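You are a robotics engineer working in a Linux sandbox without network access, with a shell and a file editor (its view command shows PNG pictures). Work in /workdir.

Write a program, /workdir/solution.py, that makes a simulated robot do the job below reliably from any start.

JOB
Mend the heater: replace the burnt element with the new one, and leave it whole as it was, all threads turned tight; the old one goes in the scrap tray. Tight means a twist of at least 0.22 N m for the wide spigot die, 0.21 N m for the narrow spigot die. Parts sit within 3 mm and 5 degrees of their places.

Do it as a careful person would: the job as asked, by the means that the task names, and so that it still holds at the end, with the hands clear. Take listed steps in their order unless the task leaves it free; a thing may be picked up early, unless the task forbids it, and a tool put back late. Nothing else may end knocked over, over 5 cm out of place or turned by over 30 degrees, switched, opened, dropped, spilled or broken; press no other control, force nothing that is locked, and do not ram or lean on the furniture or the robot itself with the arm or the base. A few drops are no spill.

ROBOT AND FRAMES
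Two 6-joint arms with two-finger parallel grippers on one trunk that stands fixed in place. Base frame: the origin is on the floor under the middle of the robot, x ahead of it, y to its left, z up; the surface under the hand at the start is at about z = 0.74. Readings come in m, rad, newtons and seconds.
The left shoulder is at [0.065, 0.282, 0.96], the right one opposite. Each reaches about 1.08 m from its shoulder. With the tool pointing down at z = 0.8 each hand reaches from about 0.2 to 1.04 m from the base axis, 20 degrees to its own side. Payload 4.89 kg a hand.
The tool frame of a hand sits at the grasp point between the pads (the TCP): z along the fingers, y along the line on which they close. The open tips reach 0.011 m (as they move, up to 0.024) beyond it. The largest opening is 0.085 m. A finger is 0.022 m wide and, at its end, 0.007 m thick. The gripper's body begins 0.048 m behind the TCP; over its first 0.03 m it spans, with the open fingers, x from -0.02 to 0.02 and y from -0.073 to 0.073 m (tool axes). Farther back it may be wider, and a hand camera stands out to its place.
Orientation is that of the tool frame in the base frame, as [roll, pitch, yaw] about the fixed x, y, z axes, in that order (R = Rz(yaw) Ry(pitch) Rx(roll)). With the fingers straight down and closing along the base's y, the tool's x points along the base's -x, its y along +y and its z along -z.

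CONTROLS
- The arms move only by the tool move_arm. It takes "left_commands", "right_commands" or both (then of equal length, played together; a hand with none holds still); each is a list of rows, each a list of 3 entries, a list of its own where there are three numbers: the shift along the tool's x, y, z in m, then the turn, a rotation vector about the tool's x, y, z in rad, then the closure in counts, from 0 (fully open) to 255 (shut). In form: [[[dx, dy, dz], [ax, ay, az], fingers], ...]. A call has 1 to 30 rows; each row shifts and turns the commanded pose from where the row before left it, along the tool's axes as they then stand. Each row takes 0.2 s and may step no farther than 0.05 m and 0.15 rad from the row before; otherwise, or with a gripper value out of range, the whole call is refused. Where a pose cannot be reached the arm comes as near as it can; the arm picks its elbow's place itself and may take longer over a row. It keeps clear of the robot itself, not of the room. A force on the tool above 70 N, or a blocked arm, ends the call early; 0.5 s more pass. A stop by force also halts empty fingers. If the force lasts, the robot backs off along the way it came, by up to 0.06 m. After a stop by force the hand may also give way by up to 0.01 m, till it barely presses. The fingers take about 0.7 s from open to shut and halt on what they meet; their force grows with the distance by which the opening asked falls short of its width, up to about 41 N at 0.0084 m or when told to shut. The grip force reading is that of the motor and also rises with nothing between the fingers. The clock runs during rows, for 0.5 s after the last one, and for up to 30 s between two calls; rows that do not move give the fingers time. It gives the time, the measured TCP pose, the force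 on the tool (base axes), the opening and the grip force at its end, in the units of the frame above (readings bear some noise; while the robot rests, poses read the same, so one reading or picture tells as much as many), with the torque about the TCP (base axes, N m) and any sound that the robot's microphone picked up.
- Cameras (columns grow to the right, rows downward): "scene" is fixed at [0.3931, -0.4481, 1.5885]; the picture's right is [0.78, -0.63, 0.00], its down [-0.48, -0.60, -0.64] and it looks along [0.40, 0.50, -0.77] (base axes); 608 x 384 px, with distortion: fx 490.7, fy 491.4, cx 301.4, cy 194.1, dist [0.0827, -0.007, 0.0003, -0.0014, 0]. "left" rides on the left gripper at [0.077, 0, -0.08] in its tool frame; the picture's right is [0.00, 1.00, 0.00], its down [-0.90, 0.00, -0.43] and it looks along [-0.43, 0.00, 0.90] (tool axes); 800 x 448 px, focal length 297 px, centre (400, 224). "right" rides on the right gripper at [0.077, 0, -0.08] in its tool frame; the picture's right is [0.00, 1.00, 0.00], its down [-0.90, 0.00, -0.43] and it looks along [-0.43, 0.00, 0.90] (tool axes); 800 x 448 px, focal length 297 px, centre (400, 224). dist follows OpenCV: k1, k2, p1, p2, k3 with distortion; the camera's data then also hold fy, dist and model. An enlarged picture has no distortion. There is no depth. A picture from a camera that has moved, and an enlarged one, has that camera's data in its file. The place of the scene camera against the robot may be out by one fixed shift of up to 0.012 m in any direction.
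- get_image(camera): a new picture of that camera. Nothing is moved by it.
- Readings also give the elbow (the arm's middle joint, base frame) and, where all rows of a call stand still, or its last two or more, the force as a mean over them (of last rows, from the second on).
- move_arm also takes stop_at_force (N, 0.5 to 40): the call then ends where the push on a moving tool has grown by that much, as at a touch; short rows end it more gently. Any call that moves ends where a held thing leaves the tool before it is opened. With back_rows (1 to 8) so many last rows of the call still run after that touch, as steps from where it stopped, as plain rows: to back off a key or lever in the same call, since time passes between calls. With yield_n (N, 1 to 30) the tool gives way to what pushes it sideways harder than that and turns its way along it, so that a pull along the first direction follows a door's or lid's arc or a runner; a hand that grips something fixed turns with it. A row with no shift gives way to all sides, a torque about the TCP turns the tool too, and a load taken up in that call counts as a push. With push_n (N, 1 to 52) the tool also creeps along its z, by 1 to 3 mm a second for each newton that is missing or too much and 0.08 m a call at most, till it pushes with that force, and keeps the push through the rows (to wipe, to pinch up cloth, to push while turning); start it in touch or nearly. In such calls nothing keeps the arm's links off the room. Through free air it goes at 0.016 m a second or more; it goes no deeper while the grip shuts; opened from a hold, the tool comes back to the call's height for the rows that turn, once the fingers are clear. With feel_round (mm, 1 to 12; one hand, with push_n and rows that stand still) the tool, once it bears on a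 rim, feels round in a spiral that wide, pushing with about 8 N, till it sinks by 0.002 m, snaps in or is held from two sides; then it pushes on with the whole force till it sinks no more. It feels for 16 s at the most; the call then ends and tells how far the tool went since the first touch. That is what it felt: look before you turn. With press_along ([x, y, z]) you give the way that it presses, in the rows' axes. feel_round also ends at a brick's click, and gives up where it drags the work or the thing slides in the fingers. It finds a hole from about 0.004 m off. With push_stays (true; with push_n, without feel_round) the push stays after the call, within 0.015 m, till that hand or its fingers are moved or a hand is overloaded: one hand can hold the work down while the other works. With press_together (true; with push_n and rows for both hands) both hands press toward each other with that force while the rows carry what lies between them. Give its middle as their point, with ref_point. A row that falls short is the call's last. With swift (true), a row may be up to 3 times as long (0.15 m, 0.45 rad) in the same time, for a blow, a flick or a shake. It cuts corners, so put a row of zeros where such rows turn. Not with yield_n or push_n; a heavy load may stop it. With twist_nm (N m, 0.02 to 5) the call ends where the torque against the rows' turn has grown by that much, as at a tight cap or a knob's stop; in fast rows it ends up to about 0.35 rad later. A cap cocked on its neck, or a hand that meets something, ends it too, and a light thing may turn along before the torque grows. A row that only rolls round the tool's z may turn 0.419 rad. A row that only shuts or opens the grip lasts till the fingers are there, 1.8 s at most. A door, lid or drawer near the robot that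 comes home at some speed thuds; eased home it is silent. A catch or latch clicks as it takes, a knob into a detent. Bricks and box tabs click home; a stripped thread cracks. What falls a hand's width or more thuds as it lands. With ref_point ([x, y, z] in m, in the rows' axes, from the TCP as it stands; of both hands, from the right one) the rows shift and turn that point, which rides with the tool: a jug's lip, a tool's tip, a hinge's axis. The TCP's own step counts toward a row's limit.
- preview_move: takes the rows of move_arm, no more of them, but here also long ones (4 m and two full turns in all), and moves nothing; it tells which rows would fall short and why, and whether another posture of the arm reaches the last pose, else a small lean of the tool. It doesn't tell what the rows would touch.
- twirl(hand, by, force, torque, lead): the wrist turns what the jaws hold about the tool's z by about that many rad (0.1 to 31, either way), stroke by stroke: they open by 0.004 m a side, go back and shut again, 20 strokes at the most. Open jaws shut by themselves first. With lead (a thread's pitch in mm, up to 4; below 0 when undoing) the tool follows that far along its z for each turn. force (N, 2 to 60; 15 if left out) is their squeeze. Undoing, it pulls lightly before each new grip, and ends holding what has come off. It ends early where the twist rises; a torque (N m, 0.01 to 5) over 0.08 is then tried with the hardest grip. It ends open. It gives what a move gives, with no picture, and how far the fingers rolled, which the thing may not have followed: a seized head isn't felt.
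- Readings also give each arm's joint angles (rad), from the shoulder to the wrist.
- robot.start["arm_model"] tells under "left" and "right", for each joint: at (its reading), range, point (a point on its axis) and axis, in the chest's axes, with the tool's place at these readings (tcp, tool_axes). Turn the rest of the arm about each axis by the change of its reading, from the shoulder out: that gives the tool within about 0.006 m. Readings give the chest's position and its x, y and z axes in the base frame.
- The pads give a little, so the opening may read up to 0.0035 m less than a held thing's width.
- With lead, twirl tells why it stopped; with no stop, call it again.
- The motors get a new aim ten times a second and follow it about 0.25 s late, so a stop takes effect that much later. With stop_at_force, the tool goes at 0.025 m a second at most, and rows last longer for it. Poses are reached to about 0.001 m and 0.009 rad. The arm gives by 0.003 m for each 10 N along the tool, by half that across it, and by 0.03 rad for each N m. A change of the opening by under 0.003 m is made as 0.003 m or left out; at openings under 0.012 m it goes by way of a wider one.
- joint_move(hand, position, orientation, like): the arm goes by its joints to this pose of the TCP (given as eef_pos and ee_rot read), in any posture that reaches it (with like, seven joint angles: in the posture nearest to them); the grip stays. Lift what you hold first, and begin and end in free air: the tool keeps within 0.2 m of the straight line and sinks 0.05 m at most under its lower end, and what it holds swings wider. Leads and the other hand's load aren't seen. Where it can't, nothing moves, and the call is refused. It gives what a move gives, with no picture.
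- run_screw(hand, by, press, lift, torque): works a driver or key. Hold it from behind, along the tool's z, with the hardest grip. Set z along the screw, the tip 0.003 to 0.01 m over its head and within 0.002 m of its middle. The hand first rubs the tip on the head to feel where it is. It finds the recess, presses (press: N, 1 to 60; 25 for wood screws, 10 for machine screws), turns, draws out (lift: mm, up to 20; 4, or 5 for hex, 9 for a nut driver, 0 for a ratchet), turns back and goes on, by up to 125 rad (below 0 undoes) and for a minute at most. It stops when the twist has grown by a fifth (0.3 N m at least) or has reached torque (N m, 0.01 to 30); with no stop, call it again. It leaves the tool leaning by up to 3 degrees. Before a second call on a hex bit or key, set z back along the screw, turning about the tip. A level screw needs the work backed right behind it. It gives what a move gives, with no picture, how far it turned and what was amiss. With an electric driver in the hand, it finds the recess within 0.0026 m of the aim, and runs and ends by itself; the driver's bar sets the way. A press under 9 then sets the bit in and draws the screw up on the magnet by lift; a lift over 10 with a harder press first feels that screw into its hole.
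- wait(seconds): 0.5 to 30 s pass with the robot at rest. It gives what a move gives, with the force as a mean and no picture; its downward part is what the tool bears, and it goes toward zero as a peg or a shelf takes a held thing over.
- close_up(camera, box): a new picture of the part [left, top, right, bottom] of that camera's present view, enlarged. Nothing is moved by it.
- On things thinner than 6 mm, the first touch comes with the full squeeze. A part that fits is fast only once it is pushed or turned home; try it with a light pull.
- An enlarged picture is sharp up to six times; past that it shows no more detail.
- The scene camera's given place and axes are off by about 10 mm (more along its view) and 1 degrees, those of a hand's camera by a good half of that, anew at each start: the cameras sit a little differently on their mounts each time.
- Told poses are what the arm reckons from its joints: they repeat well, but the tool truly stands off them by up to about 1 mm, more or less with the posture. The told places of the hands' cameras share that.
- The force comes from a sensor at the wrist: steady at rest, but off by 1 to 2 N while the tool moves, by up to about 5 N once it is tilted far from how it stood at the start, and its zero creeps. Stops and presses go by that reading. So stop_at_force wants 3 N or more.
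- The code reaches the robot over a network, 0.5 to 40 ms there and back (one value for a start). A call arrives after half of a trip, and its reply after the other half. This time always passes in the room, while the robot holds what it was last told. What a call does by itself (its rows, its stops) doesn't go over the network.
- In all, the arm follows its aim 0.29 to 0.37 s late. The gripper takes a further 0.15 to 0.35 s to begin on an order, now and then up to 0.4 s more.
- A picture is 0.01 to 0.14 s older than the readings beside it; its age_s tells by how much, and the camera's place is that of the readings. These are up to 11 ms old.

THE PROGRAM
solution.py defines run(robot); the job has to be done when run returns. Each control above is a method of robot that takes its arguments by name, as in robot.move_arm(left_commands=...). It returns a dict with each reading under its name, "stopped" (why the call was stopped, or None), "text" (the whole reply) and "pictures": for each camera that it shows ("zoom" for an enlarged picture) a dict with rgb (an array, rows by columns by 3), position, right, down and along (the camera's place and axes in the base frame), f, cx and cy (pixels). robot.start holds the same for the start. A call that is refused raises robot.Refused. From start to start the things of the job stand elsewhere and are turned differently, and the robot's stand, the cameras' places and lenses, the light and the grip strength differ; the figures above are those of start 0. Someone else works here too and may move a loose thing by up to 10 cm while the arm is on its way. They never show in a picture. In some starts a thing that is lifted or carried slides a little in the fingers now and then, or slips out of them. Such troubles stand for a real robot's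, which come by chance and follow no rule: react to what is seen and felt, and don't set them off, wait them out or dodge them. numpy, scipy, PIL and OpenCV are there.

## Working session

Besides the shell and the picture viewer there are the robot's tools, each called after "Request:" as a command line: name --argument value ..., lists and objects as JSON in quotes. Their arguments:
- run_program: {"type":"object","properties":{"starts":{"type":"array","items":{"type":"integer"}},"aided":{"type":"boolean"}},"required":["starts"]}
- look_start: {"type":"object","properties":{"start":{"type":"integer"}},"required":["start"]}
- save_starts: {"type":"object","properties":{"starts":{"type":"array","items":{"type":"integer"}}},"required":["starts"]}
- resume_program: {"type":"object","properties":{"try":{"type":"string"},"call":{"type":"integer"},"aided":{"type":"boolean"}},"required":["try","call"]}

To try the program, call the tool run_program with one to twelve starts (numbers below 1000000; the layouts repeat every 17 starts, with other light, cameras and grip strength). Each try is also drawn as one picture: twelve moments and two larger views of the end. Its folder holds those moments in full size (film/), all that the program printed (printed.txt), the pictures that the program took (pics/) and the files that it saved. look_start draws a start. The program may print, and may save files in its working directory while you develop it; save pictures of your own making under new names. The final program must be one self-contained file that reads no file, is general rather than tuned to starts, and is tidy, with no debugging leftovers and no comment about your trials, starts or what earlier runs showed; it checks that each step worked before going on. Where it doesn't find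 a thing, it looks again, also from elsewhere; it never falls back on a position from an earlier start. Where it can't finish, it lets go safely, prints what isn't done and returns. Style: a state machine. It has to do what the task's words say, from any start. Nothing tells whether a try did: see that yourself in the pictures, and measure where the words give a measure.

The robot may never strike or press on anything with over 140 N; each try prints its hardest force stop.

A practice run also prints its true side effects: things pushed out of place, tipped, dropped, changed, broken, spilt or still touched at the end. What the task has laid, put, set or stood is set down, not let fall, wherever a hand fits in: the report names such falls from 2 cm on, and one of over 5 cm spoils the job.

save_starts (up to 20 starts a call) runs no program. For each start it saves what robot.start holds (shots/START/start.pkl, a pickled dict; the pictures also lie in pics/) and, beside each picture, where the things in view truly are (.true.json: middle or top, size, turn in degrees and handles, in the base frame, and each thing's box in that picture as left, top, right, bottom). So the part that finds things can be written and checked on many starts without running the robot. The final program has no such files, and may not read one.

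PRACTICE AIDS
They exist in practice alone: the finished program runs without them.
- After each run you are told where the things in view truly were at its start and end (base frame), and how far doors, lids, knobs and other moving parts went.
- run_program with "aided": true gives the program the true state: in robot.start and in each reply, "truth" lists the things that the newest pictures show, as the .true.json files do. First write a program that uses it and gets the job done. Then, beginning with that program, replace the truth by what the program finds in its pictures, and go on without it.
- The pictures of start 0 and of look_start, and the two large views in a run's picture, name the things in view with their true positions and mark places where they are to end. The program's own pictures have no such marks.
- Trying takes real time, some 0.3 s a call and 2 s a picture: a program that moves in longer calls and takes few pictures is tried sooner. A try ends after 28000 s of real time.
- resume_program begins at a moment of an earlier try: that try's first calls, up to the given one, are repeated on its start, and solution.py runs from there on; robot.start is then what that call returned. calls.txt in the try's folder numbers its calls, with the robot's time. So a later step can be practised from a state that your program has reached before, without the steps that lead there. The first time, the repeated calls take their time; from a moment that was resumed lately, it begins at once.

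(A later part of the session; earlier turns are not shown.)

```bash
cd /workdir && cat dev/p3_vision.py dev/p4_arm.py
```

```text
# ---------------------------------------------------------------- pictures and fitting

def camera_pose(picture):
    axes = np.stack([picture["right"], picture["down"], picture["along"]], 1)
    return pose(picture["position"], Rotation.from_matrix(axes).as_matrix())


class View:
    """One picture of a hand's camera, with the solids that may stand in its way."""

    def __init__(self, picture, mount_error, hand=()):
        self.rgb = picture["rgb"]
        self.picture = picture  #DEV
        self.told = camera_pose(picture)
        self.camera = self.told @ mount_error
        self.focal = picture["f"]
        self.centre = np.array([picture["cx"], picture["cy"]]) - 0.5
        self.hand, self.blinds = list(hand), list(hand)
        self.outlines_only, self.tolerance = False, 0.4 * MM
        self.smooth = cv2.GaussianBlur(np.sqrt(self.rgb.astype(np.float32) + 8) * 16, (0, 0), 0.8)

    def reduced_to(self, colour_test):
        """The same view with no edges but the outlines of one colour."""
        view = copy.copy(self)
        view.outlines_only, view.tolerance = True, 1.2 * MM
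        mask = colour_test(*np.moveaxis(cv2.GaussianBlur(self.rgb.astype(np.float32), (0, 0), 0.7), 2, 0))
        view.smooth = cv2.GaussianBlur(np.dstack([mask * np.float32(80)] * 3), (0, 0), 1.0)
        return view

    @property
    def eye(self):
        return self.camera[:3, 3]

    def project(self, points, camera=None):
        local = apply(inverse(self.camera if camera is None else camera), points)
        return local[..., :2] / np.maximum(local[..., 2:], 1e-3) * self.focal + self.centre

    def inside(self, pixels, margin=3):
        h, w = self.rgb.shape[:2]
        return ((pixels > margin) & (pixels < (w - 1 - margin, h - 1 - margin))).all(-1)

    def sample(self, pixels, image=None):
        pixels = np.clip(pixels, -9, 9000).astype(np.float32)
        return cv2.remap(self.smooth if image is None else image, pixels[..., 0], pixels[..., 1],
                         cv2.INTER_LINEAR, borderMode=cv2.BORDER_REPLICATE)

    def colour(self, points):
        """The median colour at those of the points that are in sight, or None."""
        pixels = self.project(points)
        seen = self.inside(pixels) & ~hidden(points, self.eye, self.blinds, 0)
        return np.median(self.sample(pixels[None, seen], self.rgb)[0], 0) if seen.any() else None


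class Edges:
    """The edge points of a shape that a view shows, and the picture's edges beside them."""

    def __init__(self, view, shape, T, reach):
        eye = apply(inverse(T), view.eye)
        local = shape.seen_from(eye)
        world = apply(T, local)
        pixels = view.project(world)
        keep = ~hidden(local, eye, shape.solids, -0.4 * MM)
        if view.outlines_only:
            keep &= ~hidden(2 * local - eye, eye, shape.solids, -0.4 * MM)
        self.facing = int(keep.sum())
        keep &= view.inside(pixels)
        keep[keep] = ~hidden(world[keep], view.eye, view.blinds, 1.5 * MM)
        self.view, self.local, self.pixels = view, local[keep], pixels[keep]
        self.count = int(keep.sum())
        self.keep = keep  #DEV
        if self.count == 0:
            return
        world = world[keep]
        along = unit(view.project(world + shape.tangents[keep] @ T[:3, :3].T * 1e-4) - self.pixels)
        self.normals = np.c_[along[:, 1], -along[:, 0]]
        self.scale = view.focal / apply(inverse(view.camera), world)[:, 2]
        self._search(along, reach)

    def _search(self, along, reach):
        span = math.ceil(reach * np.median(self.scale)) + 2
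        steps = np.arange(-span - 1, span + 1.25, 0.5)
        line = self.pixels[:, None] + steps[None, :, None] * self.normals[:, None]
        before, middle, after = (self.view.sample(line + k * along[:, None]) for k in (-1.2, 0, 1.2))
        profile = (before + middle + after) / 3
        slope = np.linalg.norm(profile[:, 2:] - profile[:, :-2], axis=2)
        slant = np.linalg.norm(after - before, axis=2)[:, 1:-1] / 2.4
        left, peak, right = slope[:, :-2], slope[:, 1:-1], slope[:, 2:]
        is_peak = (peak >= left) & (peak > right) & (peak > 2.0) & (slant[:, 1:-1] < 0.5 * peak + 1.0)
        where = steps[2:-2] + 0.25 * (right - left) / np.maximum(2 * peak - left - right, 1e-6) * is_peak
        strength = is_peak * peak ** 2 / (peak ** 2 + 6.0 ** 2)
        near = np.exp(-2.0 * (where / (reach * self.scale[:, None] + 1.5)) ** 2)
        best = (strength * near * peak ** 0.25).argmax(1)
        rows = np.arange(self.count)
        self.found = where[rows, best]
        self.strength = strength[rows, best]

    def support(self):
        """The share of the edges that the picture bears out, in the direction where it is least."""
        hits = self.strength * (np.abs(self.found) < 0.7 + self.view.tolerance * self.scale)
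        expected = self.normals.T @ self.normals + 0.5 * np.eye(2)
        return np.linalg.eigvals(np.linalg.solve(expected, self.normals.T * hits @ self.normals)).real.min()

    def misses(self, T, camera):
        """How far the found edges lie from the shape's, in pixels."""
        shift = self.view.project(apply(T, self.local), camera) - self.pixels
        return self.found - (shift * self.normals).sum(1)


class Fit:
    """Fits a shape's pose to the edges in some views, and on request the camera's mount too.

    The spread says how far the pose may be from the guess, as six standard deviations in the axes
    of the pivot, which is a frame on the shape. The share says how much of the shape is in sight,
    the quality how much of that the pictures bear out.
    """

    def __init__(self, shape, guess, views, spread, reach, pivot=ORIGIN, mount_spread=(), start=None):
        self.shape, self.guess, self.views, self.pivot = shape, guess, views, pivot
        self.spread = np.r_[spread, mount_spread]
        self.x = np.zeros(len(self.spread)) if start is None else start
        self.mount_guess = inverse(views[0].told) @ views[0].camera
        finest = 1.5 * views[0].tolerance
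        while reach > finest:
            self._improve(reach)
            reach *= 0.7
        for _ in range(2):
            self._improve(finest)
        self.pose = self._pose(self.x)
        edges = self._edges(finest)
        self.quality = sum(e.support() for e in edges) / len(views)
        self.share = sum(e.count / e.facing for e in edges) / len(views)

    def _pose(self, x):
        return self.guess @ self.pivot @ nudge(x[:6]) @ inverse(self.pivot)

    def _mount(self, x):
        return self.mount_guess @ nudge(x[6:]) if len(x) > 6 else self.mount_guess

    def _edges(self, reach):
        self.mount_error = self._mount(self.x)
        for view in self.views:
            view.camera = view.told @ self.mount_error
        edges = (Edges(view, self.shape, self._pose(self.x), reach) for view in self.views)
        return [e for e in edges if e.count]

    def _improve(self, reach):
        edges = self._edges(reach)
        if not edges:
            return

        def misses(x):
            T, mount = self._pose(x), self._mount(x)
            return np.concatenate([e.misses(T, e.view.told @ mount) for e in edges])

        scale = np.concatenate([e.scale for e in edges])
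        strength = np.concatenate([e.strength for e in edges])
        r = misses(self.x)
        J = np.stack([(r - misses(self.x + 1e-6 * d)) / 1e-6 for d in np.eye(len(self.x))], 1)
        noise, width = 1.0 + 0.5 * MM * scale, 0.4 + 0.35 * reach * scale
        prior, step = self.spread ** -2.0, np.zeros(len(self.x))
        for _ in range(5):
            weight = strength / noise ** 2 / (1 + ((r - J @ step) / width) ** 2) ** 2
            step = np.linalg.solve(J.T @ (J * weight[:, None]) + np.diag(prior),
                                   J.T @ (weight * r) - prior * self.x)
        self.x = self.x + step


def thorough_fit(shape, guess, views, spread, reach, pivot):
    """The best of several fits from slightly different starts, since glints can mislead one."""
    fits = [Fit(shape, guess, views, spread, reach, pivot)]
    if 0.2 < fits[0].quality < 0.85:
        kicks = np.minimum(spread, [(0, 1.5 * MM, 0, 0, 0, 0), (0, 3 * MM, 0, 0, 0, 0), (0, 0, 0, 0, 0, 0.025)])
        starts = [np.zeros(6)] + [fits[0].x + side * kick for kick in np.unique(kicks, axis=0) for side in (-1, 1)]
        fits += [Fit(shape, guess, views, spread, 2 * MM, pivot, start=start) for start in starts]
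    return max(fits, key=lambda fit: fit.quality + 0.02 * (fit is fits[0]))


def edge_maps(view, xs, ys, z):
    """How strongly the level plane at z shows an edge near each grid point, for 8 directions."""
    cell = xs[1] - xs[0]
    grid = np.stack([*np.meshgrid(xs, ys), np.full((len(ys), len(xs)), z)], -1)
    pixels = view.project(grid)
    blur = 0.3 * cell * view.focal / np.linalg.norm(view.eye - grid.mean((0, 1)))
    flat = view.sample(pixels, cv2.GaussianBlur(view.smooth, (0, 0), max(blur, 0.3)))
    gx, gy = (cv2.Sobel(flat, cv2.CV_32F, *d) / 4 for d in ((1, 0), (0, 1)))
    slopes = [np.linalg.norm(gy * math.cos(a) - gx * math.sin(a), axis=2) for a in np.arange(8) * math.pi / 8]
    maps = []
    for k in range(8):
        clear = np.maximum(slopes[k] - 1.2 * slopes[(k + 4) % 8], 0) ** 2
        near = cv2.dilate(clear / (clear + 12.0 ** 2), np.ones((3, 3)))
        maps.append(np.where(view.inside(pixels), near - 0.6 * cv2.blur(near, (13, 13)), 0.1).astype(np.float32))
    return np.array(maps)


def top_edges(shape, count):
    """Some of the edge points that show from anywhere above, with their directions."""
    middle = shape.points.mean(0)
    keep = np.abs(shape.tangents[:, 2]) < 0.9
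    for side in (X, Y, -X, -Y):
        eye = middle + Z + 0.3 * side
        keep &= ~hidden(shape.seen_from(eye), eye, shape.solids, -0.4 * MM)
    chosen = np.random.default_rng(0).permutation(np.flatnonzero(keep))[:count]
    return shape.seen_from(middle + Z)[chosen], shape.tangents[chosen]


def search(views, shape, centre, radius, yaws, lies):
    """The likeliest poses of a shape within a radius of the centre, the best first.

    Each is one of the lies, put at the centre's level and turned by a yaw in the given range.
    """
    cell, middle = 2 * MM, shape.points.mean(0)
    pad = math.ceil((np.linalg.norm(shape.points - middle, axis=1) + np.abs(shape.radii)).max() / cell) + 1
    n = math.ceil(radius / cell)
    xs, ys = (c + np.arange(-n - pad, n + pad + 1) * cell for c in centre[:2])
    eye = np.mean([view.eye for view in views], 0)

    @functools.lru_cache(maxsize=None)
    def maps(level):
        return np.mean([edge_maps(view, xs, ys, centre[2] + level * cell) for view in views], 0)

    found = []
    for lie in lies:
        lie = moved(lie, -apply(lie, middle) * (1, 1, 0))
        points, tangents = top_edges(Shape().join(shape, lie), 90)
        planes = [maps(round(z / cell)) for z in points[:, 2]]
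        size = np.linalg.norm(points[:, :2], axis=1).max()
        best, best_yaw = np.full((2, 2 * n + 1, 2 * n + 1), -1e9, np.float32)
        for yaw in np.linspace(*yaws, 1 + math.ceil((yaws[1] - yaws[0]) * size / (2.5 * cell))):
            spots, ways = points @ rot(Z, yaw).T, tangents @ rot(Z, yaw).T
            sight = spots + centre - eye
            ways = ways - sight * ways[:, 2:] / sight[:, 2:]
            ways = np.round(np.arctan2(ways[:, 1], ways[:, 0]) * 8 / math.pi).astype(int) % 8
            spots = np.round(spots / cell).astype(int) + pad
            score = sum(plane[w, j:j + 2 * n + 1, i:i + 2 * n + 1]
                        for plane, w, (i, j, _) in zip(planes, ways.tolist(), spots.tolist())) / len(points)
            best_yaw[score > best] = yaw
            best = np.maximum(best, score)
        for j, i in np.argwhere((best == cv2.dilate(best, np.ones((5, 5)))) & (best > 0.2)):
            found.append((best[j, i], (xs[i + pad], ys[j + pad], centre[2], float(best_yaw[j, i])), lie))
    return (flat_pose(*place) @ lie for _, place, lie in sorted(found, key=lambda peak: -peak[0]))


# ---------------------------------------------------------------- an arm

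def lean_and_yaw(T):
    """Splits a tool's orientation into its lean from straight down and its yaw before leaning."""
    lean = swing(-Z, T[:3, 2])
    return lean, heading(rot(lean, -1) @ T[:3, :3] @ DOWN)


def even_steps(count):
    """Fractions of a way, with a soft start and end, no step of which exceeds 1 / count."""
    speeds = np.ones(max(1, math.ceil(count))) if count <= 1 else np.r_[0.5, np.ones(math.ceil(count - 1)), 0.5]
    return np.cumsum(speeds) / speeds.sum()


class Arm:
    def __init__(self, robot, side):
        self.robot, self.side = robot, side
        start, model = robot.start, robot.start["arm_model"][side]
        chest = pose(start["chest position"], np.array(start["chest axes"]).T)
        self.home = np.array(model["at"])
        self.limits = np.array(model["range"])
        self.pivots = apply(chest, model["point"])
        self.axes = np.array(model["axis"]) @ chest[:3, :3].T
        self.home_tool = chest @ pose(model["tcp"], np.array(model["tool_axes"]).T)
        self.wrist_sense = np.sign(self.axes[-1] @ self.home_tool[:3, 2])
        self.rest = pose((0.52, math.copysign(0.36, self.pivots[0, 1]), 1.03), DOWN)
        self.has_heard_snap = False
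        self.read(start)
        self.closure = 0
        self.first_picture = start["pictures"][side]
        self.mount = inverse(self.tool) @ camera_pose(self.first_picture)
        self.mount_error = ORIGIN
        self.heater_level = None
        self.held = None
        self.grip = None

    def read(self, reply):
        def get(name):
            return np.array(reply[f"{self.side}_{name}"], float)

        self.tool = pose(get("eef_pos"), Rotation.from_euler("xyz", get("ee_rot")).as_matrix())
        self.force, self.torque = get("contact_force"), get("ft_torque")
        self.gap, self.wrist = float(get("finger_gap")), get("joint angles")[-1]
        self.has_heard_snap |= "snap" in reply["text"].partition("heard:")[2].partition("\n")[0]
        self.text = reply["text"]  #DEV

    @property
    def position(self):
        return self.tool[:3, 3]

    @property
    def is_shut(self):
        return self.gap < 6 * MM

    @property
    def has_lost_part(self):
        return self.held is not None and self.is_shut

    # -- reach

    def chain(self, joints):
        """The tool's pose at these joint angles, with a point on each joint's axis and the axes."""
        T, pivots, axes = ORIGIN, [], []
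        for pivot, axis, angle in zip(self.pivots, self.axes, joints - self.home):
            pivots.append(apply(T, pivot))
            axes.append(T[:3, :3] @ axis)
            T = T @ turned(ORIGIN, rot(axis, angle), pivot)
        return T @ self.home_tool, np.array(pivots), np.array(axes)

    def joints_for(self, goal):
        """The joint angles for a tool pose, or None where it is out of comfortable reach."""
        joints = self.home.copy()
        for _ in range(40):
            T, pivots, axes = self.chain(joints)
            miss = np.r_[goal[:3, 3] - T[:3, 3], rotvec(goal[:3, :3] @ T[:3, :3].T)]
            if np.linalg.norm(miss) < 1e-4:
                joints[-1] = wrap(joints[-1])
                spare = np.minimum(joints - self.limits[:, 0], self.limits[:, 1] - joints)
                return joints if (spare[self.axes.any(1)] > 0.11).all() else None
            J = np.c_[np.cross(axes, T[:3, 3] - pivots), axes].T
            step = J.T @ np.linalg.solve(J @ J.T + 1e-5 * np.eye(6), miss)
            joints += step / max(1.0, np.abs(step[:-1]).max() / 0.4)
        return None

    def reaches(self, goal, solids=()):
        """Whether the tool can have this pose while elbow and wrist keep off the solids."""
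        joints = self.joints_for(goal)
        return joints is not None and clearance(self.chain(joints)[1][-4:-1], solids) > 0.085

    def way_to(self, start, goal, wrist, wrist_then):
        """The poses between two poses as a function of the fraction, and the angle turned."""
        (lean, yaw), (lean_then, yaw_then) = lean_and_yaw(start), lean_and_yaw(goal)
        by_wrist = -self.wrist_sense * (wrist_then - wrist)
        turn = by_wrist + wrap(yaw_then - yaw - by_wrist)

        def between(s):
            R = rot(lean + s * (lean_then - lean), 1) @ facing_down(yaw + s * turn)
            return pose(start[:3, 3] + s * (goal[:3, 3] - start[:3, 3]), R)

        return between, abs(turn) + np.linalg.norm(lean_then - lean)

    def path_through(self, stops):
        """Poses a row apart from the tool's pose through the stops, or None if one is out of reach."""
        step, turn_step = (0.025, 0.12) if self.held else (0.045, 0.145)
        path, wrist = [self.tool], self.wrist
        for stop in stops:
            joints = self.joints_for(stop)
            if joints is None:
                return None
            between, angle = self.way_to(path[-1], stop, wrist, joints[-1])
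            count = max(distance(path[-1], stop) / step, angle / turn_step)
            if count > 0.01:
                path += [between(s) for s in even_steps(count)]
            wrist = joints[-1]
        return path

    def body(self, gap=None):
        return hand_shape(round((self.gap if gap is None else gap) / MM))

    def outline(self):
        """Points of the hand and of what it holds, in the tool frame."""
        points = self.body().points[::2]
        if self.held:
            points = np.vstack([points, apply(self.grip, self.held.outline)])
        return points

    # -- moves

    def send(self, steps, **options):
        """Plays rows, given as 6-vectors. Returns whether the robot ended them early."""
        rows = [[[float(v) for v in s[:3]], [float(v) for v in s[3:]], self.closure] for s in steps]
        for first in range(0, len(rows), 30):
            reply = self.robot.move_arm(**{f"{self.side}_commands": rows[first:first + 30]}, **options)
            self.read(reply)
            if self.has_lost_part:
                raise Trouble(f"the {self.held.name} has slipped out of the fingers")
            if reply["stopped"]:
                return True
        return False

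    def wait(self):
        self.read(self.robot.wait(seconds=1))

    def follow(self, path):
        if self.send([offset(a, b) for a, b in zip(path, path[1:])] + [np.zeros(6)]):
            raise Trouble(f"the {self.side} hand was stopped on its way")
        if distance(self.tool, path[-1]) > 0.012:
            raise Trouble(f"the {self.side} hand has not arrived")

    def line_to(self, goal, step):
        """Rows for a short straight way."""
        miss = offset(self.tool, goal)
        count = max(np.linalg.norm(miss[:3]) / step, np.linalg.norm(miss[3:]) / (4 * step))
        path = [self.tool] + [self.tool @ nudge(miss * s) for s in even_steps(count)]
        return [offset(a, b) for a, b in zip(path, path[1:])]

    def settle(self, goal):
        """Brings the tool exactly to a pose close by."""
        for _ in range(3):
            miss = offset(self.tool, goal)
            if np.linalg.norm(miss[:3]) < 0.25 * MM and np.linalg.norm(miss[3:]) < 0.003:
                return
            self.send(self.line_to(goal, 0.012))

    def shift(self, vector, step=0.012, **options):
        count = max(1, math.ceil(np.linalg.norm(vector) / step))
        return self.send([np.r_[self.tool[:3, :3].T @ vector / count, 0, 0, 0]] * count, **options)

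    def approach(self, point, slowly):
        """Moves the tool to a point, the last stretch slowly. Returns whether it met something."""
        way = (point - self.position) @ self.tool[:3, :3]
        length = np.linalg.norm(way)
        slowly = min(slowly, length)
        steps = []
        for stretch, step in ((length - slowly, 4.5 * MM), (slowly, 1.2 * MM)):
            count = math.ceil(stretch / step)
            steps += [np.r_[unit(way) * stretch / count, 0, 0, 0] for _ in range(count)]
        return self.send(steps, stop_at_force=4)

    def lower(self, height, slowly):
        return self.approach(np.array([*self.position[:2], height]), slowly)

    def bear_down(self, force, zero):
        """Presses down step by step, till the force is reached or something snaps home."""
        self.has_heard_snap = False
        for _ in range(14):
            missing = force - (self.force[2] - zero)
            if missing < 1.5 or self.has_heard_snap:
                break
            self.shift(-Z * min(missing * 0.45 * MM, 4 * MM), step=2 * MM)

    def feel_round(self):
        """Lets a part that bears on a rim feel round for its hole and sink in."""
        down = [float(v) for v in -self.tool[2, :3]]
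        self.send([np.zeros(6)] * 3, push_n=8, feel_round=3, press_along=down)

    def room_to_roll(self, direction):
        """How far the wrist can still roll about the tool's z in this direction."""
        return self.limits[-1, 1] - 0.1 - direction * self.wrist_sense * self.wrist

    def roll(self, angle, pitch=0.0, step=0.41, **options):
        count = max(1, math.ceil(abs(angle) / step))
        return self.send([np.array([0, 0, pitch / (2 * math.pi), 0, 0, 1]) * angle / count] * count, **options)

    def set_gap(self, gap):
        closure = round(float(np.interp(gap, GAPS, CLOSURES)))
        if closure != self.closure:
            self.closure = closure
            self.send([np.zeros(6)])

    def let_go(self, gap):
        self.held = None
        self.set_gap(gap)

    # -- pictures

    def picture(self, points=None):
        """A view of the hand's camera; with points, enlarged to show just them."""
        if points is None:
            picture = self.robot.get_image(camera=self.side)["pictures"][self.side]
        else:
            picture = self.robot.close_up(camera=self.side, box=self.frame_for(points))["pictures"]["zoom"]
        return self.view_of(picture)

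    def view_of(self, picture):
        return View(picture, self.mount_error, self.body().solids_at(self.tool)[:6])

    def frame_for(self, points):
        plain = self.first_picture
        size = np.array(plain["rgb"].shape[1::-1], float)
        local = apply(inverse(self.tool @ self.mount @ self.mount_error), points)
        pixels = local[:, :2] / np.maximum(local[:, 2:], 0.02) * plain["f"] + (plain["cx"], plain["cy"])
        low, high = np.clip(pixels.min(0), 0, size), np.clip(pixels.max(0), 0, size)
        frame = size * np.clip(((high - low + 36) / size).max(), 0.25, 1.0)
        corner = np.clip((low + high - frame) / 2, 0, size - frame)
        return [round(v) for v in (*corner, *(corner + frame))]
```

```bash
cd /workdir && cat dev/p5_bench.py
```

```text
# ---------------------------------------------------------------- the things on the bench

TABLE_LEVEL = 0.74
BOARD_THICKNESS = 10 * MM
FIXTURE_HEIGHT = 30 * MM
BOARD = np.array([(-368, -175), (372, 155)]) * MM
STUD_TOP = 34 * MM
TRAY_FLOOR = 4 * MM
TRAY_INSIDE = np.array([103, 43]) * MM
CARRY_HEIGHT = 35 * MM
PARKING_ROOM = 35 * MM
ELBOW_ROOM = 60 * MM

ANY_YAW = (-math.pi, math.pi)
HALF_TURN = (0, math.pi)

# How far a pose may be from its guess: x, y, z in m and the turns about them in rad.
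LEVEL = (6e-3, 6e-3, 0.7e-3, 2e-3, 2e-3, 0.1)
ROUGH = (8e-3, 8e-3, 5e-3, 0.015, 0.015, 0.1)
ASKEW = (6e-3, 6e-3, 6e-3, 0.1, 0.1, 0.1)
IN_FIXTURE = (2e-3, 2e-3, 1e-5, 1e-4, 1e-4, 0.02)
ON_SEAT = (1e-3, 1e-3, 3e-3, 0.01, 0.02, 0.02)
IN_GRIP = (0.5e-3, 0.5e-3, 0.3e-3, 4e-3, 4e-3, 0.01)
BETWEEN_PADS = (3e-3, 1e-3, 1e-3, 4e-3, 4e-3, 0.01)
SLID = (4e-3, 1e-3, 4e-3, 0.02, 0.1, 0.03)
MOUNT = (6e-3, 6e-3, 6e-3, 0.012, 0.012, 0.012)

GOOD_FIT = 0.42
SURE_FIT = 0.5

# The tool's pose in a part's frame, the widths of the part and of the open fingers there, how far
# the tool backs off to be clear of the part, its lean and yaw in degrees, and its drawbacks.
Grasp = collections.namedtuple("Grasp", "tool width opening backing lean yaw cost")
MAKESHIFT_COST = 70


def is_orange(r, g, b):
    return r > 1.08 * g and g > 1.3 * b


def is_red(r, g, b):
    return r > 1.45 * np.maximum(g, b) + 6


def is_dark(r, g, b):
    return max(r, g, b) < 130


def is_brown(r, g, b):
    return r > 1.3 * b and b < 130


def is_pale(r, g, b):
    return min(r, g, b) > 90 and r < 1.5 * b


def is_plain(r, g, b):
    return r < 1.6 * b


def is_any(r, g, b):
    return True


def patch(x, y, z):
    """Nine points of a level face that spans these half lengths, at this height, in mm."""
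    return np.array([(i * x, j * y, z) for i in (-1, 0, 1) for j in (-1, 0, 1)]) * MM


class Thing:
    """Something that can be found by its shape and by the colour of a patch on it.

    Its pose is None while it is not known. A thing with HALF_TURN yaws looks the same from both ends.
    """

    def __init__(self, name, shape, face, colour_test, yaws=ANY_YAW):
        self.name, self.shape, self.face, self.colour_test, self.yaws = name, shape, face, colour_test, yaws
        self.pose = self.last_pose = None

    def looks_right(self, view, T):
        colour = view.colour(apply(T, self.face))
        return colour is not None and self.colour_test(*colour)

    def corners(self, T=None):
        return apply(self.pose if T is None else T, self.shape.corners)

    def rests(self):
        """How it may lie on a level surface."""
        return [ORIGIN]

    def lose(self):
        self.pose, self.last_pose = None, self.pose

    def find(self, T):
        """Takes on a measured pose, keeping the ends as they were if they look the same."""
        last = self.last_pose if self.pose is None else self.pose
        turned_round = self.yaws == HALF_TURN and last is not None and np.trace(last[:3, :2].T @ T[:3, :2]) < 0
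        self.pose = T @ flat_pose(0, 0, 0, math.pi) if turned_round else T


class Part(Thing):
    """A part of the heater, with the hand that usually takes it and its seat. Lengths are in mm.

    The widths tell, for the tool's yaws in degrees, how wide it is between the fingers. These take
    it at one of the grip_xs, with their tips tip_level above its underside.
    """

    threaded = False

    def __init__(self, name, shape, face, colour_test, yaws, side, seat, widths, tip_level, grip_xs=(0,),
                 stands_proud=0):
        super().__init__(name, shape, face, colour_test, yaws)
        self.side, self.seat, self.stands_proud = side, pose(np.array(seat) * MM), stands_proud * MM
        self.outline = np.vstack([shape.corners, shape.points[::4]])
        self.size = np.ptp(shape.corners, axis=0)
        self.is_stubby, self.rolls_over = (self.size[:2] < 3 * self.size[2]).tolist()
        self.grasps = [*self.plain_grasps(widths, tip_level, grip_xs), *self.edgewise_grasps(widths, grip_xs)]
        self.mounted = self.fastened = True
        self.finished = False

    def grasps_at(self, pads, R, width, yaw, cost):
        """The grasps with the middle between the pads at this point, opening wide or sparingly."""
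        tool = pose(pads * MM + R[:, 2] * (11 * MM - tip_reach(width)), R)
        backing = tip_reach(width) - apply(inverse(tool), self.shape.corners)[:, 2].min() + 8 * MM
        lean = round(math.degrees(math.atan2(math.hypot(*R[:2, 2]), -R[2, 2])))
        return [Grasp(tool, width, width + (13 - spared) * MM, backing, lean, yaw, cost + lean + 3 * spared)
                for spared in (0, 6)]

    def plain_grasps(self, widths, tip_level, grip_xs):
        leans = (0, 10, -10, 20, -20, 30, -30, 60, -60) + (90, -90, 120, -120, 150, -150, 180) * self.rolls_over
        for lean, yaw, x, higher in itertools.product(leans, widths, grip_xs, (0, 3)):
            R = rot(Z, math.radians(yaw)) @ rot(Y, math.radians(lean)) @ DOWN
            level = tip_level + higher + 11
            pads = np.array([x, 0, np.interp(abs(lean), (60, 120), (level, self.size[2] / MM - level))])
            cost = 3 * higher + abs(x - grip_xs[0]) + 3 * (widths[0] - widths[yaw])
            yield from self.grasps_at(pads, R, widths[yaw] * MM, yaw, cost)

    def edgewise_grasps(self, widths, grip_xs):
        """Grasps by top and underside, for a part that lies on its edge."""
        for lean, yaw, roll, x in itertools.product((0, 20, -20), widths, (90, -90), grip_xs):
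            R = rot(Z, math.radians(yaw)) @ rot(X, math.radians(roll)) @ rot(Y, math.radians(lean)) @ DOWN
            pads = np.array([x, 0, self.size[2] / MM / 2]) - R[:, 2] * max(widths[yaw] / 2 - 10, 0)
            yield from self.grasps_at(pads, R, self.size[2], yaw, abs(lean) + abs(x - grip_xs[0]))

    def lies(self):
        """How it can be put down: upright, turned part of the way there, or as it is."""
        axes, angles = ((Y, X), (90, -90)) if self.is_stubby else ((X,), (50, -50, 118, -118))
        turns = [rot(axis, angle) for axis in axes for angle in np.radians(angles)]
        as_it_is = rot(Z, -heading(self.pose)) @ self.pose[:3, :3]
        return [self.shape.resting(R) for R in (np.eye(3), *turns, as_it_is)]

    def rests(self):
        if self.last_pose is None or not self.rolls_over:
            return [ORIGIN]
        turns = [rot(X, k * math.pi / 2) for k in range(4)] + [rot(Y, math.pi / 2)] * self.is_stubby
        return [self.shape.resting(R) for R in turns]

    def tumbles(self):
        """The tilts and heights in which it may have come to rest after a fall."""
        most_pitch = math.pi / 2 if self.is_stubby else 0.8
        most_roll = math.pi if self.rolls_over else math.pi / 2
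        pitches, rolls = (np.linspace(-most, most, 1 + 2 * round(most / min(0.3, 0.02 / size)))
                          for most, size in zip((most_pitch, most_roll), self.size))
        return [moved(self.shape.resting(rot(Y, pitch) @ rot(X, roll)), Z * height)
                for pitch, roll, height in itertools.product(pitches, rolls, np.linspace(-0.01, 0.06, 8))]


class Die(Part):
    """A round part that screws onto a stud."""

    threaded = True

    def __init__(self, name, radius, colour_test, x):
        super().__init__(name, die_shape(radius), patch(radius / 3, radius / 3, 27), colour_test, HALF_TURN, "left",
                         seat=(x, 0, 24), widths=dict.fromkeys((0, 45, -45, 90, -90, 135, -135, 180), 2 * radius + 1),
                         tip_level=12, stands_proud=5)

    def find(self, T):
        """Takes on a measured pose, turned about the die's axis so that its y is level, and square if it stands."""
        x, y, z = T[:3, 2]
        towards = rot(Z, math.atan2(y, x))
        R = towards @ rot(Y, math.atan2(math.hypot(x, y), z))
        self.pose = pose(T[:3, 3], R @ towards.T if z > 0.98 else R @ towards if z < -0.98 else R)


class Bench:
    """What is known of the things and where they are."""

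    def __init__(self, arms):
        self.arms = arms
        self.wide = Die("wide die", 19.55, is_orange, 0)
        self.narrow = Die("narrow die", 14.55, is_dark, STUD_PITCH)
        self.shield = Part("heat shield", shield_shape(), patch(10, 15, 22), is_plain, HALF_TURN, "right",
                           seat=(-67.8, 0, 7.2), widths={0: 56, 180: 56, 90: 52, -90: 52}, tip_level=8.5,
                           stands_proud=1.5)
        self.plate = Part("flat plate", plate_shape(), patch(30, 12, 10) + X * 0.01, is_plain, ANY_YAW, "left",
                          seat=(0, 0, 14), widths={180: 48.4, 0: 48.4}, tip_level=2, grip_xs=(20, -5, 45))
        self.burnt, self.new = (
            Part(name, element_shape(), patch(4, 12, 22), test, ANY_YAW, "right",
                 seat=(-68, 0, 6), widths={180: 40, 0: 40, 90: 16, -90: 16}, tip_level=10)
            for name, test in (("burnt element", is_brown), ("new element", is_pale)))
        self.new.mounted = self.new.fastened = False
        self.parts = [self.burnt, self.new, self.plate, self.shield, self.wide, self.narrow]
        self.tray = Thing("scrap tray", tray_shape(), patch(85, 30, 4), is_red, HALF_TURN)
        self.leaflet = Thing("leaflet", leaflet_shape(), patch(0, 200, 5), is_plain)
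        self.heater = Thing("heater", None, patch(9, 9, 54), is_orange)
        self.grooved = grooved_shape()
        self.fixture = Shape().prism(box(-112, 80, -38, 38), -30, 9)
        self.ground = Shape().prism(box(*BOARD.T.ravel() / MM), -50, -30).prism(box(-900, 900, -900, 900), -900, -40)
        self.shunned = []
        self.update_heater()

    def update_heater(self, T=None):
        """Brings the heater's shape, and the poses of the parts on it, up to date."""
        heater = self.heater
        heater.pose = heater.pose if T is None else T
        heater.shape = Shape().join(self.grooved, ORIGIN)
        heater.colour_test = is_orange if self.wide.mounted else is_any
        for part in self.parts:
            if part.mounted:
                proud = Z * (0 if part.fastened else part.stands_proud)
                heater.shape.join(part.shape, moved(part.seat, proud))
                part.pose = None if heater.pose is None else moved(self.seat_of(part), proud)

    def mark(self, part, mounted, fastened=False):
        part.mounted, part.fastened = mounted, fastened
        self.update_heater()

    def seat_of(self, part):
        T = self.heater.pose @ part.seat
        return pose(T[:3, 3]) if part.threaded else T

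    @property
    def mat_level(self):
        return self.heater.pose[2, 3] - FIXTURE_HEIGHT

    def carry_level(self, part, T):
        """How high the part's underside must be lifted from this pose before it is carried."""
        low = part.corners(T)[:, 2].min()
        over_studs = self.heater.pose[2, 3] + STUD_TOP + 6 * MM
        return max(over_studs if low > self.heater.pose[2, 3] else self.mat_level + CARRY_HEIGHT, low + 0.012)

    def lifted(self, part, T):
        return moved(T, Z * (self.carry_level(part, T) - part.corners(T)[:, 2].min()))

    def solids(self, but=()):
        """The solids of all things whose places are known, apart from those named and those held."""
        held = [arm.held for arm in self.arms]
        solids = [s for thing in self.parts + [self.tray, self.leaflet]
                  if thing.pose is not None and thing not in but and thing not in held
                  for s in thing.shape.solids_at(thing.pose)]
        if self.heater.pose is not None and self.heater not in but:
            solids += self.grooved.solids_at(self.heater.pose) + self.fixture.solids_at(self.heater.pose)
        return solids

    def floor(self):
        """The solids of the board and the table."""
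        return [] if self.heater.pose is None else self.ground.solids_at(self.heater.pose)

    # -- judging

    def is_on_seat(self, part, T, proud=0.0):
        """Whether the pose is that of the part's seat, or above it by no more than proud."""
        miss = offset(self.seat_of(part), T)
        miss[2] -= np.clip(miss[2], 0, proud)
        return np.linalg.norm(miss[:3]) < 2.3 * MM and np.linalg.norm(miss[3:]) < 0.045

    def is_on_board(self, points):
        local = apply(inverse(self.heater.pose), points)[:, :2]
        return ((local > BOARD[0] + 0.02) & (local < BOARD[1] - 0.02)).all()

    def is_in_tray(self, part):
        corners = apply(inverse(self.tray.pose), part.corners())
        return (np.abs(corners[:, :2]) < TRAY_INSIDE).all() and corners[:, 2].max() < TRAY_FLOOR + part.size[2] + 4 * MM

    def lies_well(self, part):
        """Whether a loose part stands upright on the board or table, and touches nothing else."""
        return (part.pose[2, 2] > 0.99 and part.corners()[:, 2].min() < self.mat_level + 2.5 * MM
                and not self.is_in_tray(part)
                and clearance(apply(part.pose, part.outline), self.solids(but=[part])) > 2 * MM)

    def neighbours(self, part):
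        """The loose parts close to this one, the nearest first."""
        points = apply(part.pose, part.outline)
        gaps = {other: clearance(points, other.shape.solids_at(other.pose))
                for other in self.parts if not (other is part or other.mounted or other.finished)}
        return sorted((other for other in gaps if gaps[other] < ELBOW_ROOM), key=gaps.get)

    # -- measuring

    def view_for(self, view, thing):
        """The view made ready for measuring one thing: the others may hide parts of it."""
        view = view.reduced_to(thing.colour_test) if thing is self.tray else copy.copy(view)
        but = [thing, self.heater] + [p for p in self.parts if p.mounted and thing is self.heater]
        view.blinds = view.hand + self.solids(but)
        for arm in self.arms:
            if arm.held not in (None, thing):
                view.blinds += arm.held.shape.solids_at(arm.tool @ arm.grip)
        return view

    def share_in_sight(self, view, thing):
        edges = Edges(self.view_for(view, thing), thing.shape, thing.pose, 1 * MM)
        return edges.count / edges.facing

    def fit(self, views, thing, *tries, reach=4 * MM, pivot=ORIGIN):
        """The best sound fit from (guess, spread) pairs, or None. A later pair must fit clearly better."""
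        views, best = [self.view_for(view, thing) for view in views], None
        for guess, spread in tries:
            fit = thorough_fit(thing.shape, guess, views, spread, reach, pivot)
            note_fit(views, thing, guess, spread, fit)  #DEV
            if best is None or fit.quality > best.quality + 0.06:
                best = fit
            if best.quality > 0.8:
                break
        return best if best.quality > GOOD_FIT and best.share > 0.3 else None

    def fit_loose(self, views, thing, guess):
        """Fits a thing that lies flat on the table, the board or the tray's floor, or in some other way."""
        flats = [flat_pose(*guess[:2, 3], self.mat_level + step, heading(guess))
                 for step in (-BOARD_THICKNESS, 0, TRAY_FLOOR)]
        tries = [(flat, LEVEL) for flat in flats if guess[2, 2] > 0.99 and distance(flat, guess) < 2 * MM]
        fit = self.fit(views, thing, *tries, (guess, ASKEW), reach=5 * MM)
        return fit if fit and self.is_plausible(views, thing, fit.pose) else None

    def is_plausible(self, views, thing, T):
        """Whether a loose thing at this pose has its own colour, and cuts into nothing."""
        colours = [self.view_for(view, thing).colour(apply(T, thing.face)) for view in views]
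        matches = [thing.colour_test(*colour) for colour in colours if colour is not None]
        others = self.solids(but=[thing, self.heater, self.leaflet]) + self.floor()
        return (any(matches) or not matches) and clearance(apply(T, thing.shape.points), others) > -3 * MM

    def spot(self, views, thing, centre, radius, spread=None, lies=(ORIGIN,)):
        """The best fit of a thing anywhere within a radius of the centre, or None."""
        ready, tried, fits = [self.view_for(view, thing) for view in views], [], []
        for T in itertools.islice(search(ready, thing.shape, np.array(centre), radius, thing.yaws, lies), 3000):
            points = apply(T, thing.shape.points[::10])
            if (not any(thing.looks_right(view, T) for view in ready)
                    or any(np.linalg.norm(points - other, axis=1).max() < 0.012 for other in tried)):
                continue
            tried.append(points)
            fit = self.fit(views, thing, (T, spread), reach=5 * MM) if spread else self.fit_loose(views, thing, T)
            if fit and fit.share > 0.45:
                fits.append(fit)
            if len(tried) > 4 + math.sqrt(len(lies)) or fits and fits[-1].quality > 0.7:
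                break
        return max(fits, key=lambda fit: fit.quality, default=None)

    # -- planning

    def obstacles_for(self, arm):
        other = next(a for a in self.arms if a is not arm)
        return self.solids() + self.floor() + other.body().solids_at(other.tool)

    def travel(self, arm, goal):
        """Moves the tool to a pose by a short way that keeps well clear of everything."""
        solids, outline = self.obstacles_for(arm), arm.outline()

        def room(T):
            return clearance(apply(T, outline), solids)

        least = min(4 * MM, room(arm.tool), room(goal)) - 1 * MM
        best, best_cost = None, math.inf
        for length, stops in sorted(routes(arm.tool, goal), key=lambda route: route[0]):
            path = arm.path_through(stops) if length < best_cost else None
            if path is None:
                continue
            poses = [a @ nudge(offset(a, b) * s) for a, b in zip(path, path[1:]) for s in (1 / 3, 2 / 3, 1)]
            rooms = np.array([room(T) for T in poses] + [1.0])
            cost = length + 2.0 * np.maximum(0.016 - rooms, 0).sum()
            if rooms.min() > least and cost < best_cost:
                best, best_cost = path, cost
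        if best is None:
            raise Trouble(f"the {arm.side} hand has no clear way")
        arm.follow(best)

    def vantage(self, arm, T, target):
        """The pose, or one drawn back towards the arm's shoulder, that is clear and within reach."""
        back = unit((arm.pivots[0] - target) * (1, 1, 0))
        solids, outline = self.obstacles_for(arm), arm.outline()
        for shift, lean in ((0, 0), (20, 0), (40, 0), (40, 10), (40, 20), (40, 30), (40, 40)):
            drawn = moved(turned(T, rot(np.cross(Z, back), math.radians(lean)), target), back * shift * MM)
            if clearance(apply(drawn, outline), solids) > 0.012 and arm.reaches(drawn):
                return drawn
        raise Trouble(f"the {arm.side} hand cannot get a view")

    def can_work(self, arm, part, place, grasp):
        """Whether the hand fits round the part at this place, and can come and go with and without it."""
        tool = place @ grasp.tool
        if tool[2, 2] > -0.42:
            return False
        before, hand = tool @ pose(-Z * grasp.backing), arm.body(grasp.opening).points
        points = np.vstack([apply(tool, hand), apply(before, hand), apply(tool, arm.body(grasp.width).points)])
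        leaflet = self.leaflet.shape.solids_at(self.leaflet.pose)
        return (clearance(points, self.solids(but=[part]) + self.floor()) > 0.5 * MM
                and clearance(points, leaflet) > 0.012
                and clearance(apply(grasp.tool, hand), part.shape.solids) > 0.5 * MM
                and all(arm.reaches(T, self.floor() + leaflet)
                        for T in (tool, before, self.lifted(part, place) @ grasp.tool)))

    def free_spots(self, part, lie):
        """Poses for the part on the bare board, the handiest first. One that stays awkward is turned, for a change."""
        solids = self.solids(but=[part])
        grid = itertools.product(np.arange(-0.30, 0.27, 0.015), np.arange(-0.12, 0.135, 0.015), [-FIXTURE_HEIGHT])
        shoulder = next(arm.pivots[0] for arm in self.arms if arm.side == part.side)
        places = sorted(apply(self.heater.pose, list(grid)),
                        key=lambda p: np.linalg.norm(p - part.pose[:3, 3]) + 0.4 * np.abs(p - shoulder).sum())
        stays_awkward = lie[2, 2] < 0.9 and abs(lie[2, 2] - part.pose[2, 2]) < 0.3
        for turn in np.radians(np.roll((0, 90, -90, 180, 45, -45, 135, -135), -stays_awkward.astype(int))):
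            spots = []
            for place in places:
                T = flat_pose(*place, heading(part.pose) + turn) @ lie
                if any(distance(T, spot) < 0.04 for spot in spots):
                    continue
                points = apply(T, part.outline)
                if (self.is_on_board(points) and clearance(points, solids) > PARKING_ROOM
                        and clearance(points, self.shunned) > ELBOW_ROOM + 0.01):
                    spots.append(T)
            yield from spots

    def tray_spots(self, part):
        """Poses for the part in the middle of the tray, with the same face up as now."""
        lie = part.shape.resting(rot(X, math.pi * (part.pose[2, 2] < -0.5)))
        corners = apply(lie, part.shape.corners)
        lie = moved(lie, (corners.min(0) + corners.max(0)) * (-0.5, -0.5, 0))
        floor = self.tray.pose[:3, 3] + Z * TRAY_FLOOR
        return [flat_pose(*floor, heading(self.tray.pose) + yaw) @ lie for yaw in HALF_TURN]

    def ways_out(self, part):
        """Level shifts that slide the part into the open without running into anything, the best first."""
        solids, points = self.solids(but=[part]), apply(part.pose, part.outline)
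        handle = apply(part.pose, [part.grasps[0].tool[:3, 3] * (1, 1, 0)])
        least = min(clearance(points, solids), 0) - 1 * MM
        along = math.atan2(part.pose[1, 0], part.pose[0, 0])
        shifts = [rot(Z, along + k * math.pi / 12) @ X * length for length in (0.03, 0.06, 0.09) for k in range(24)]

        def merit(shift):
            off_board = not self.is_on_board(points + shift)
            return min(clearance(handle + shift, solids), 0.07) - 0.1 * np.linalg.norm(shift) - 0.02 * off_board

        for shift in sorted(shifts, key=merit, reverse=True):
            if all(clearance(points + shift * s, solids) > least for s in np.linspace(0, 1, 10)):
                yield shift

    def pushing_start(self, arm, part, shift):
        """A tool pose behind the part from which the shut fingers can push it by this shift, or None."""
        hand, way, solids = arm.body(0).points, unit(shift), self.solids(but=[part]) + self.floor()
        points, body = apply(part.pose, part.outline), part.shape.solids_at(part.pose)
        middle, level = points.mean(0), points[:, 2].min() + 3.5 * MM
        back = unit((arm.pivots[0] - middle) * (1, 1, 0))
        for lean, aside, turn in itertools.product((0, 0.45), (0, 10 * MM, -10 * MM), np.radians((0, 180, 90, -90))):
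            R = rot(np.cross(Z, back), lean) @ facing_down(math.atan2(way[1], way[0]) + turn)
            tool = pose(middle + np.cross(Z, way) * aside - R[:, 2] * tip_reach(0), R)
            tool = moved(tool, Z * (level - apply(tool, hand)[:, 2].min()))
            run_up = (moved(tool, -way * gap) for gap in np.arange(0.13, 0, -2 * MM))
            tool = next((T for T in run_up if clearance(apply(T, hand), body) < 5 * MM), tool)
            stops = [moved(tool, shift * s) for s in np.linspace(0, 1.1, 6)] + [moved(tool, Z * 0.04)]
            if (all(clearance(apply(T, hand), solids) > 2 * MM for T in stops)
                    and all(arm.reaches(T, self.floor()) for T in stops)):
                return tool
        return None


def slides_in_fingers():
    """Ways in which a part may have slid and swung between the pads, in the tool frame."""
    for pitch, x, z in itertools.product((0, 0.15, -0.15, 0.3, -0.3), (0, 7, -7), (0, 7)):
        yield moved(turned(ORIGIN, rot(Y, pitch), Z * 0.015), np.array([x, 0, z]) * MM)


def routes(start, goal):
    """Ways from pose to pose, as their lengths and stops: straight, or up, across and down."""
    top = max(start[2, 3], goal[2, 3])
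    ways = [[goal]]
    for rise in (0, 0.012, 0.025, 0.045, 0.075, 0.12):
        up, over = (moved(T, Z * (top + rise - T[2, 3])) for T in (start, goal))
        near_up, near_over = moved(up, -X * 0.1), moved(over, -X * 0.1)
        ways += [[up, over, goal], [up, goal], [over, goal], [up, near_up, near_over, over, goal]]
    for stops in ways:
        places = np.array([T[:3, 3] for T in [start] + stops])
        yield np.linalg.norm(np.diff(places, axis=0), axis=1).sum(), stops
```

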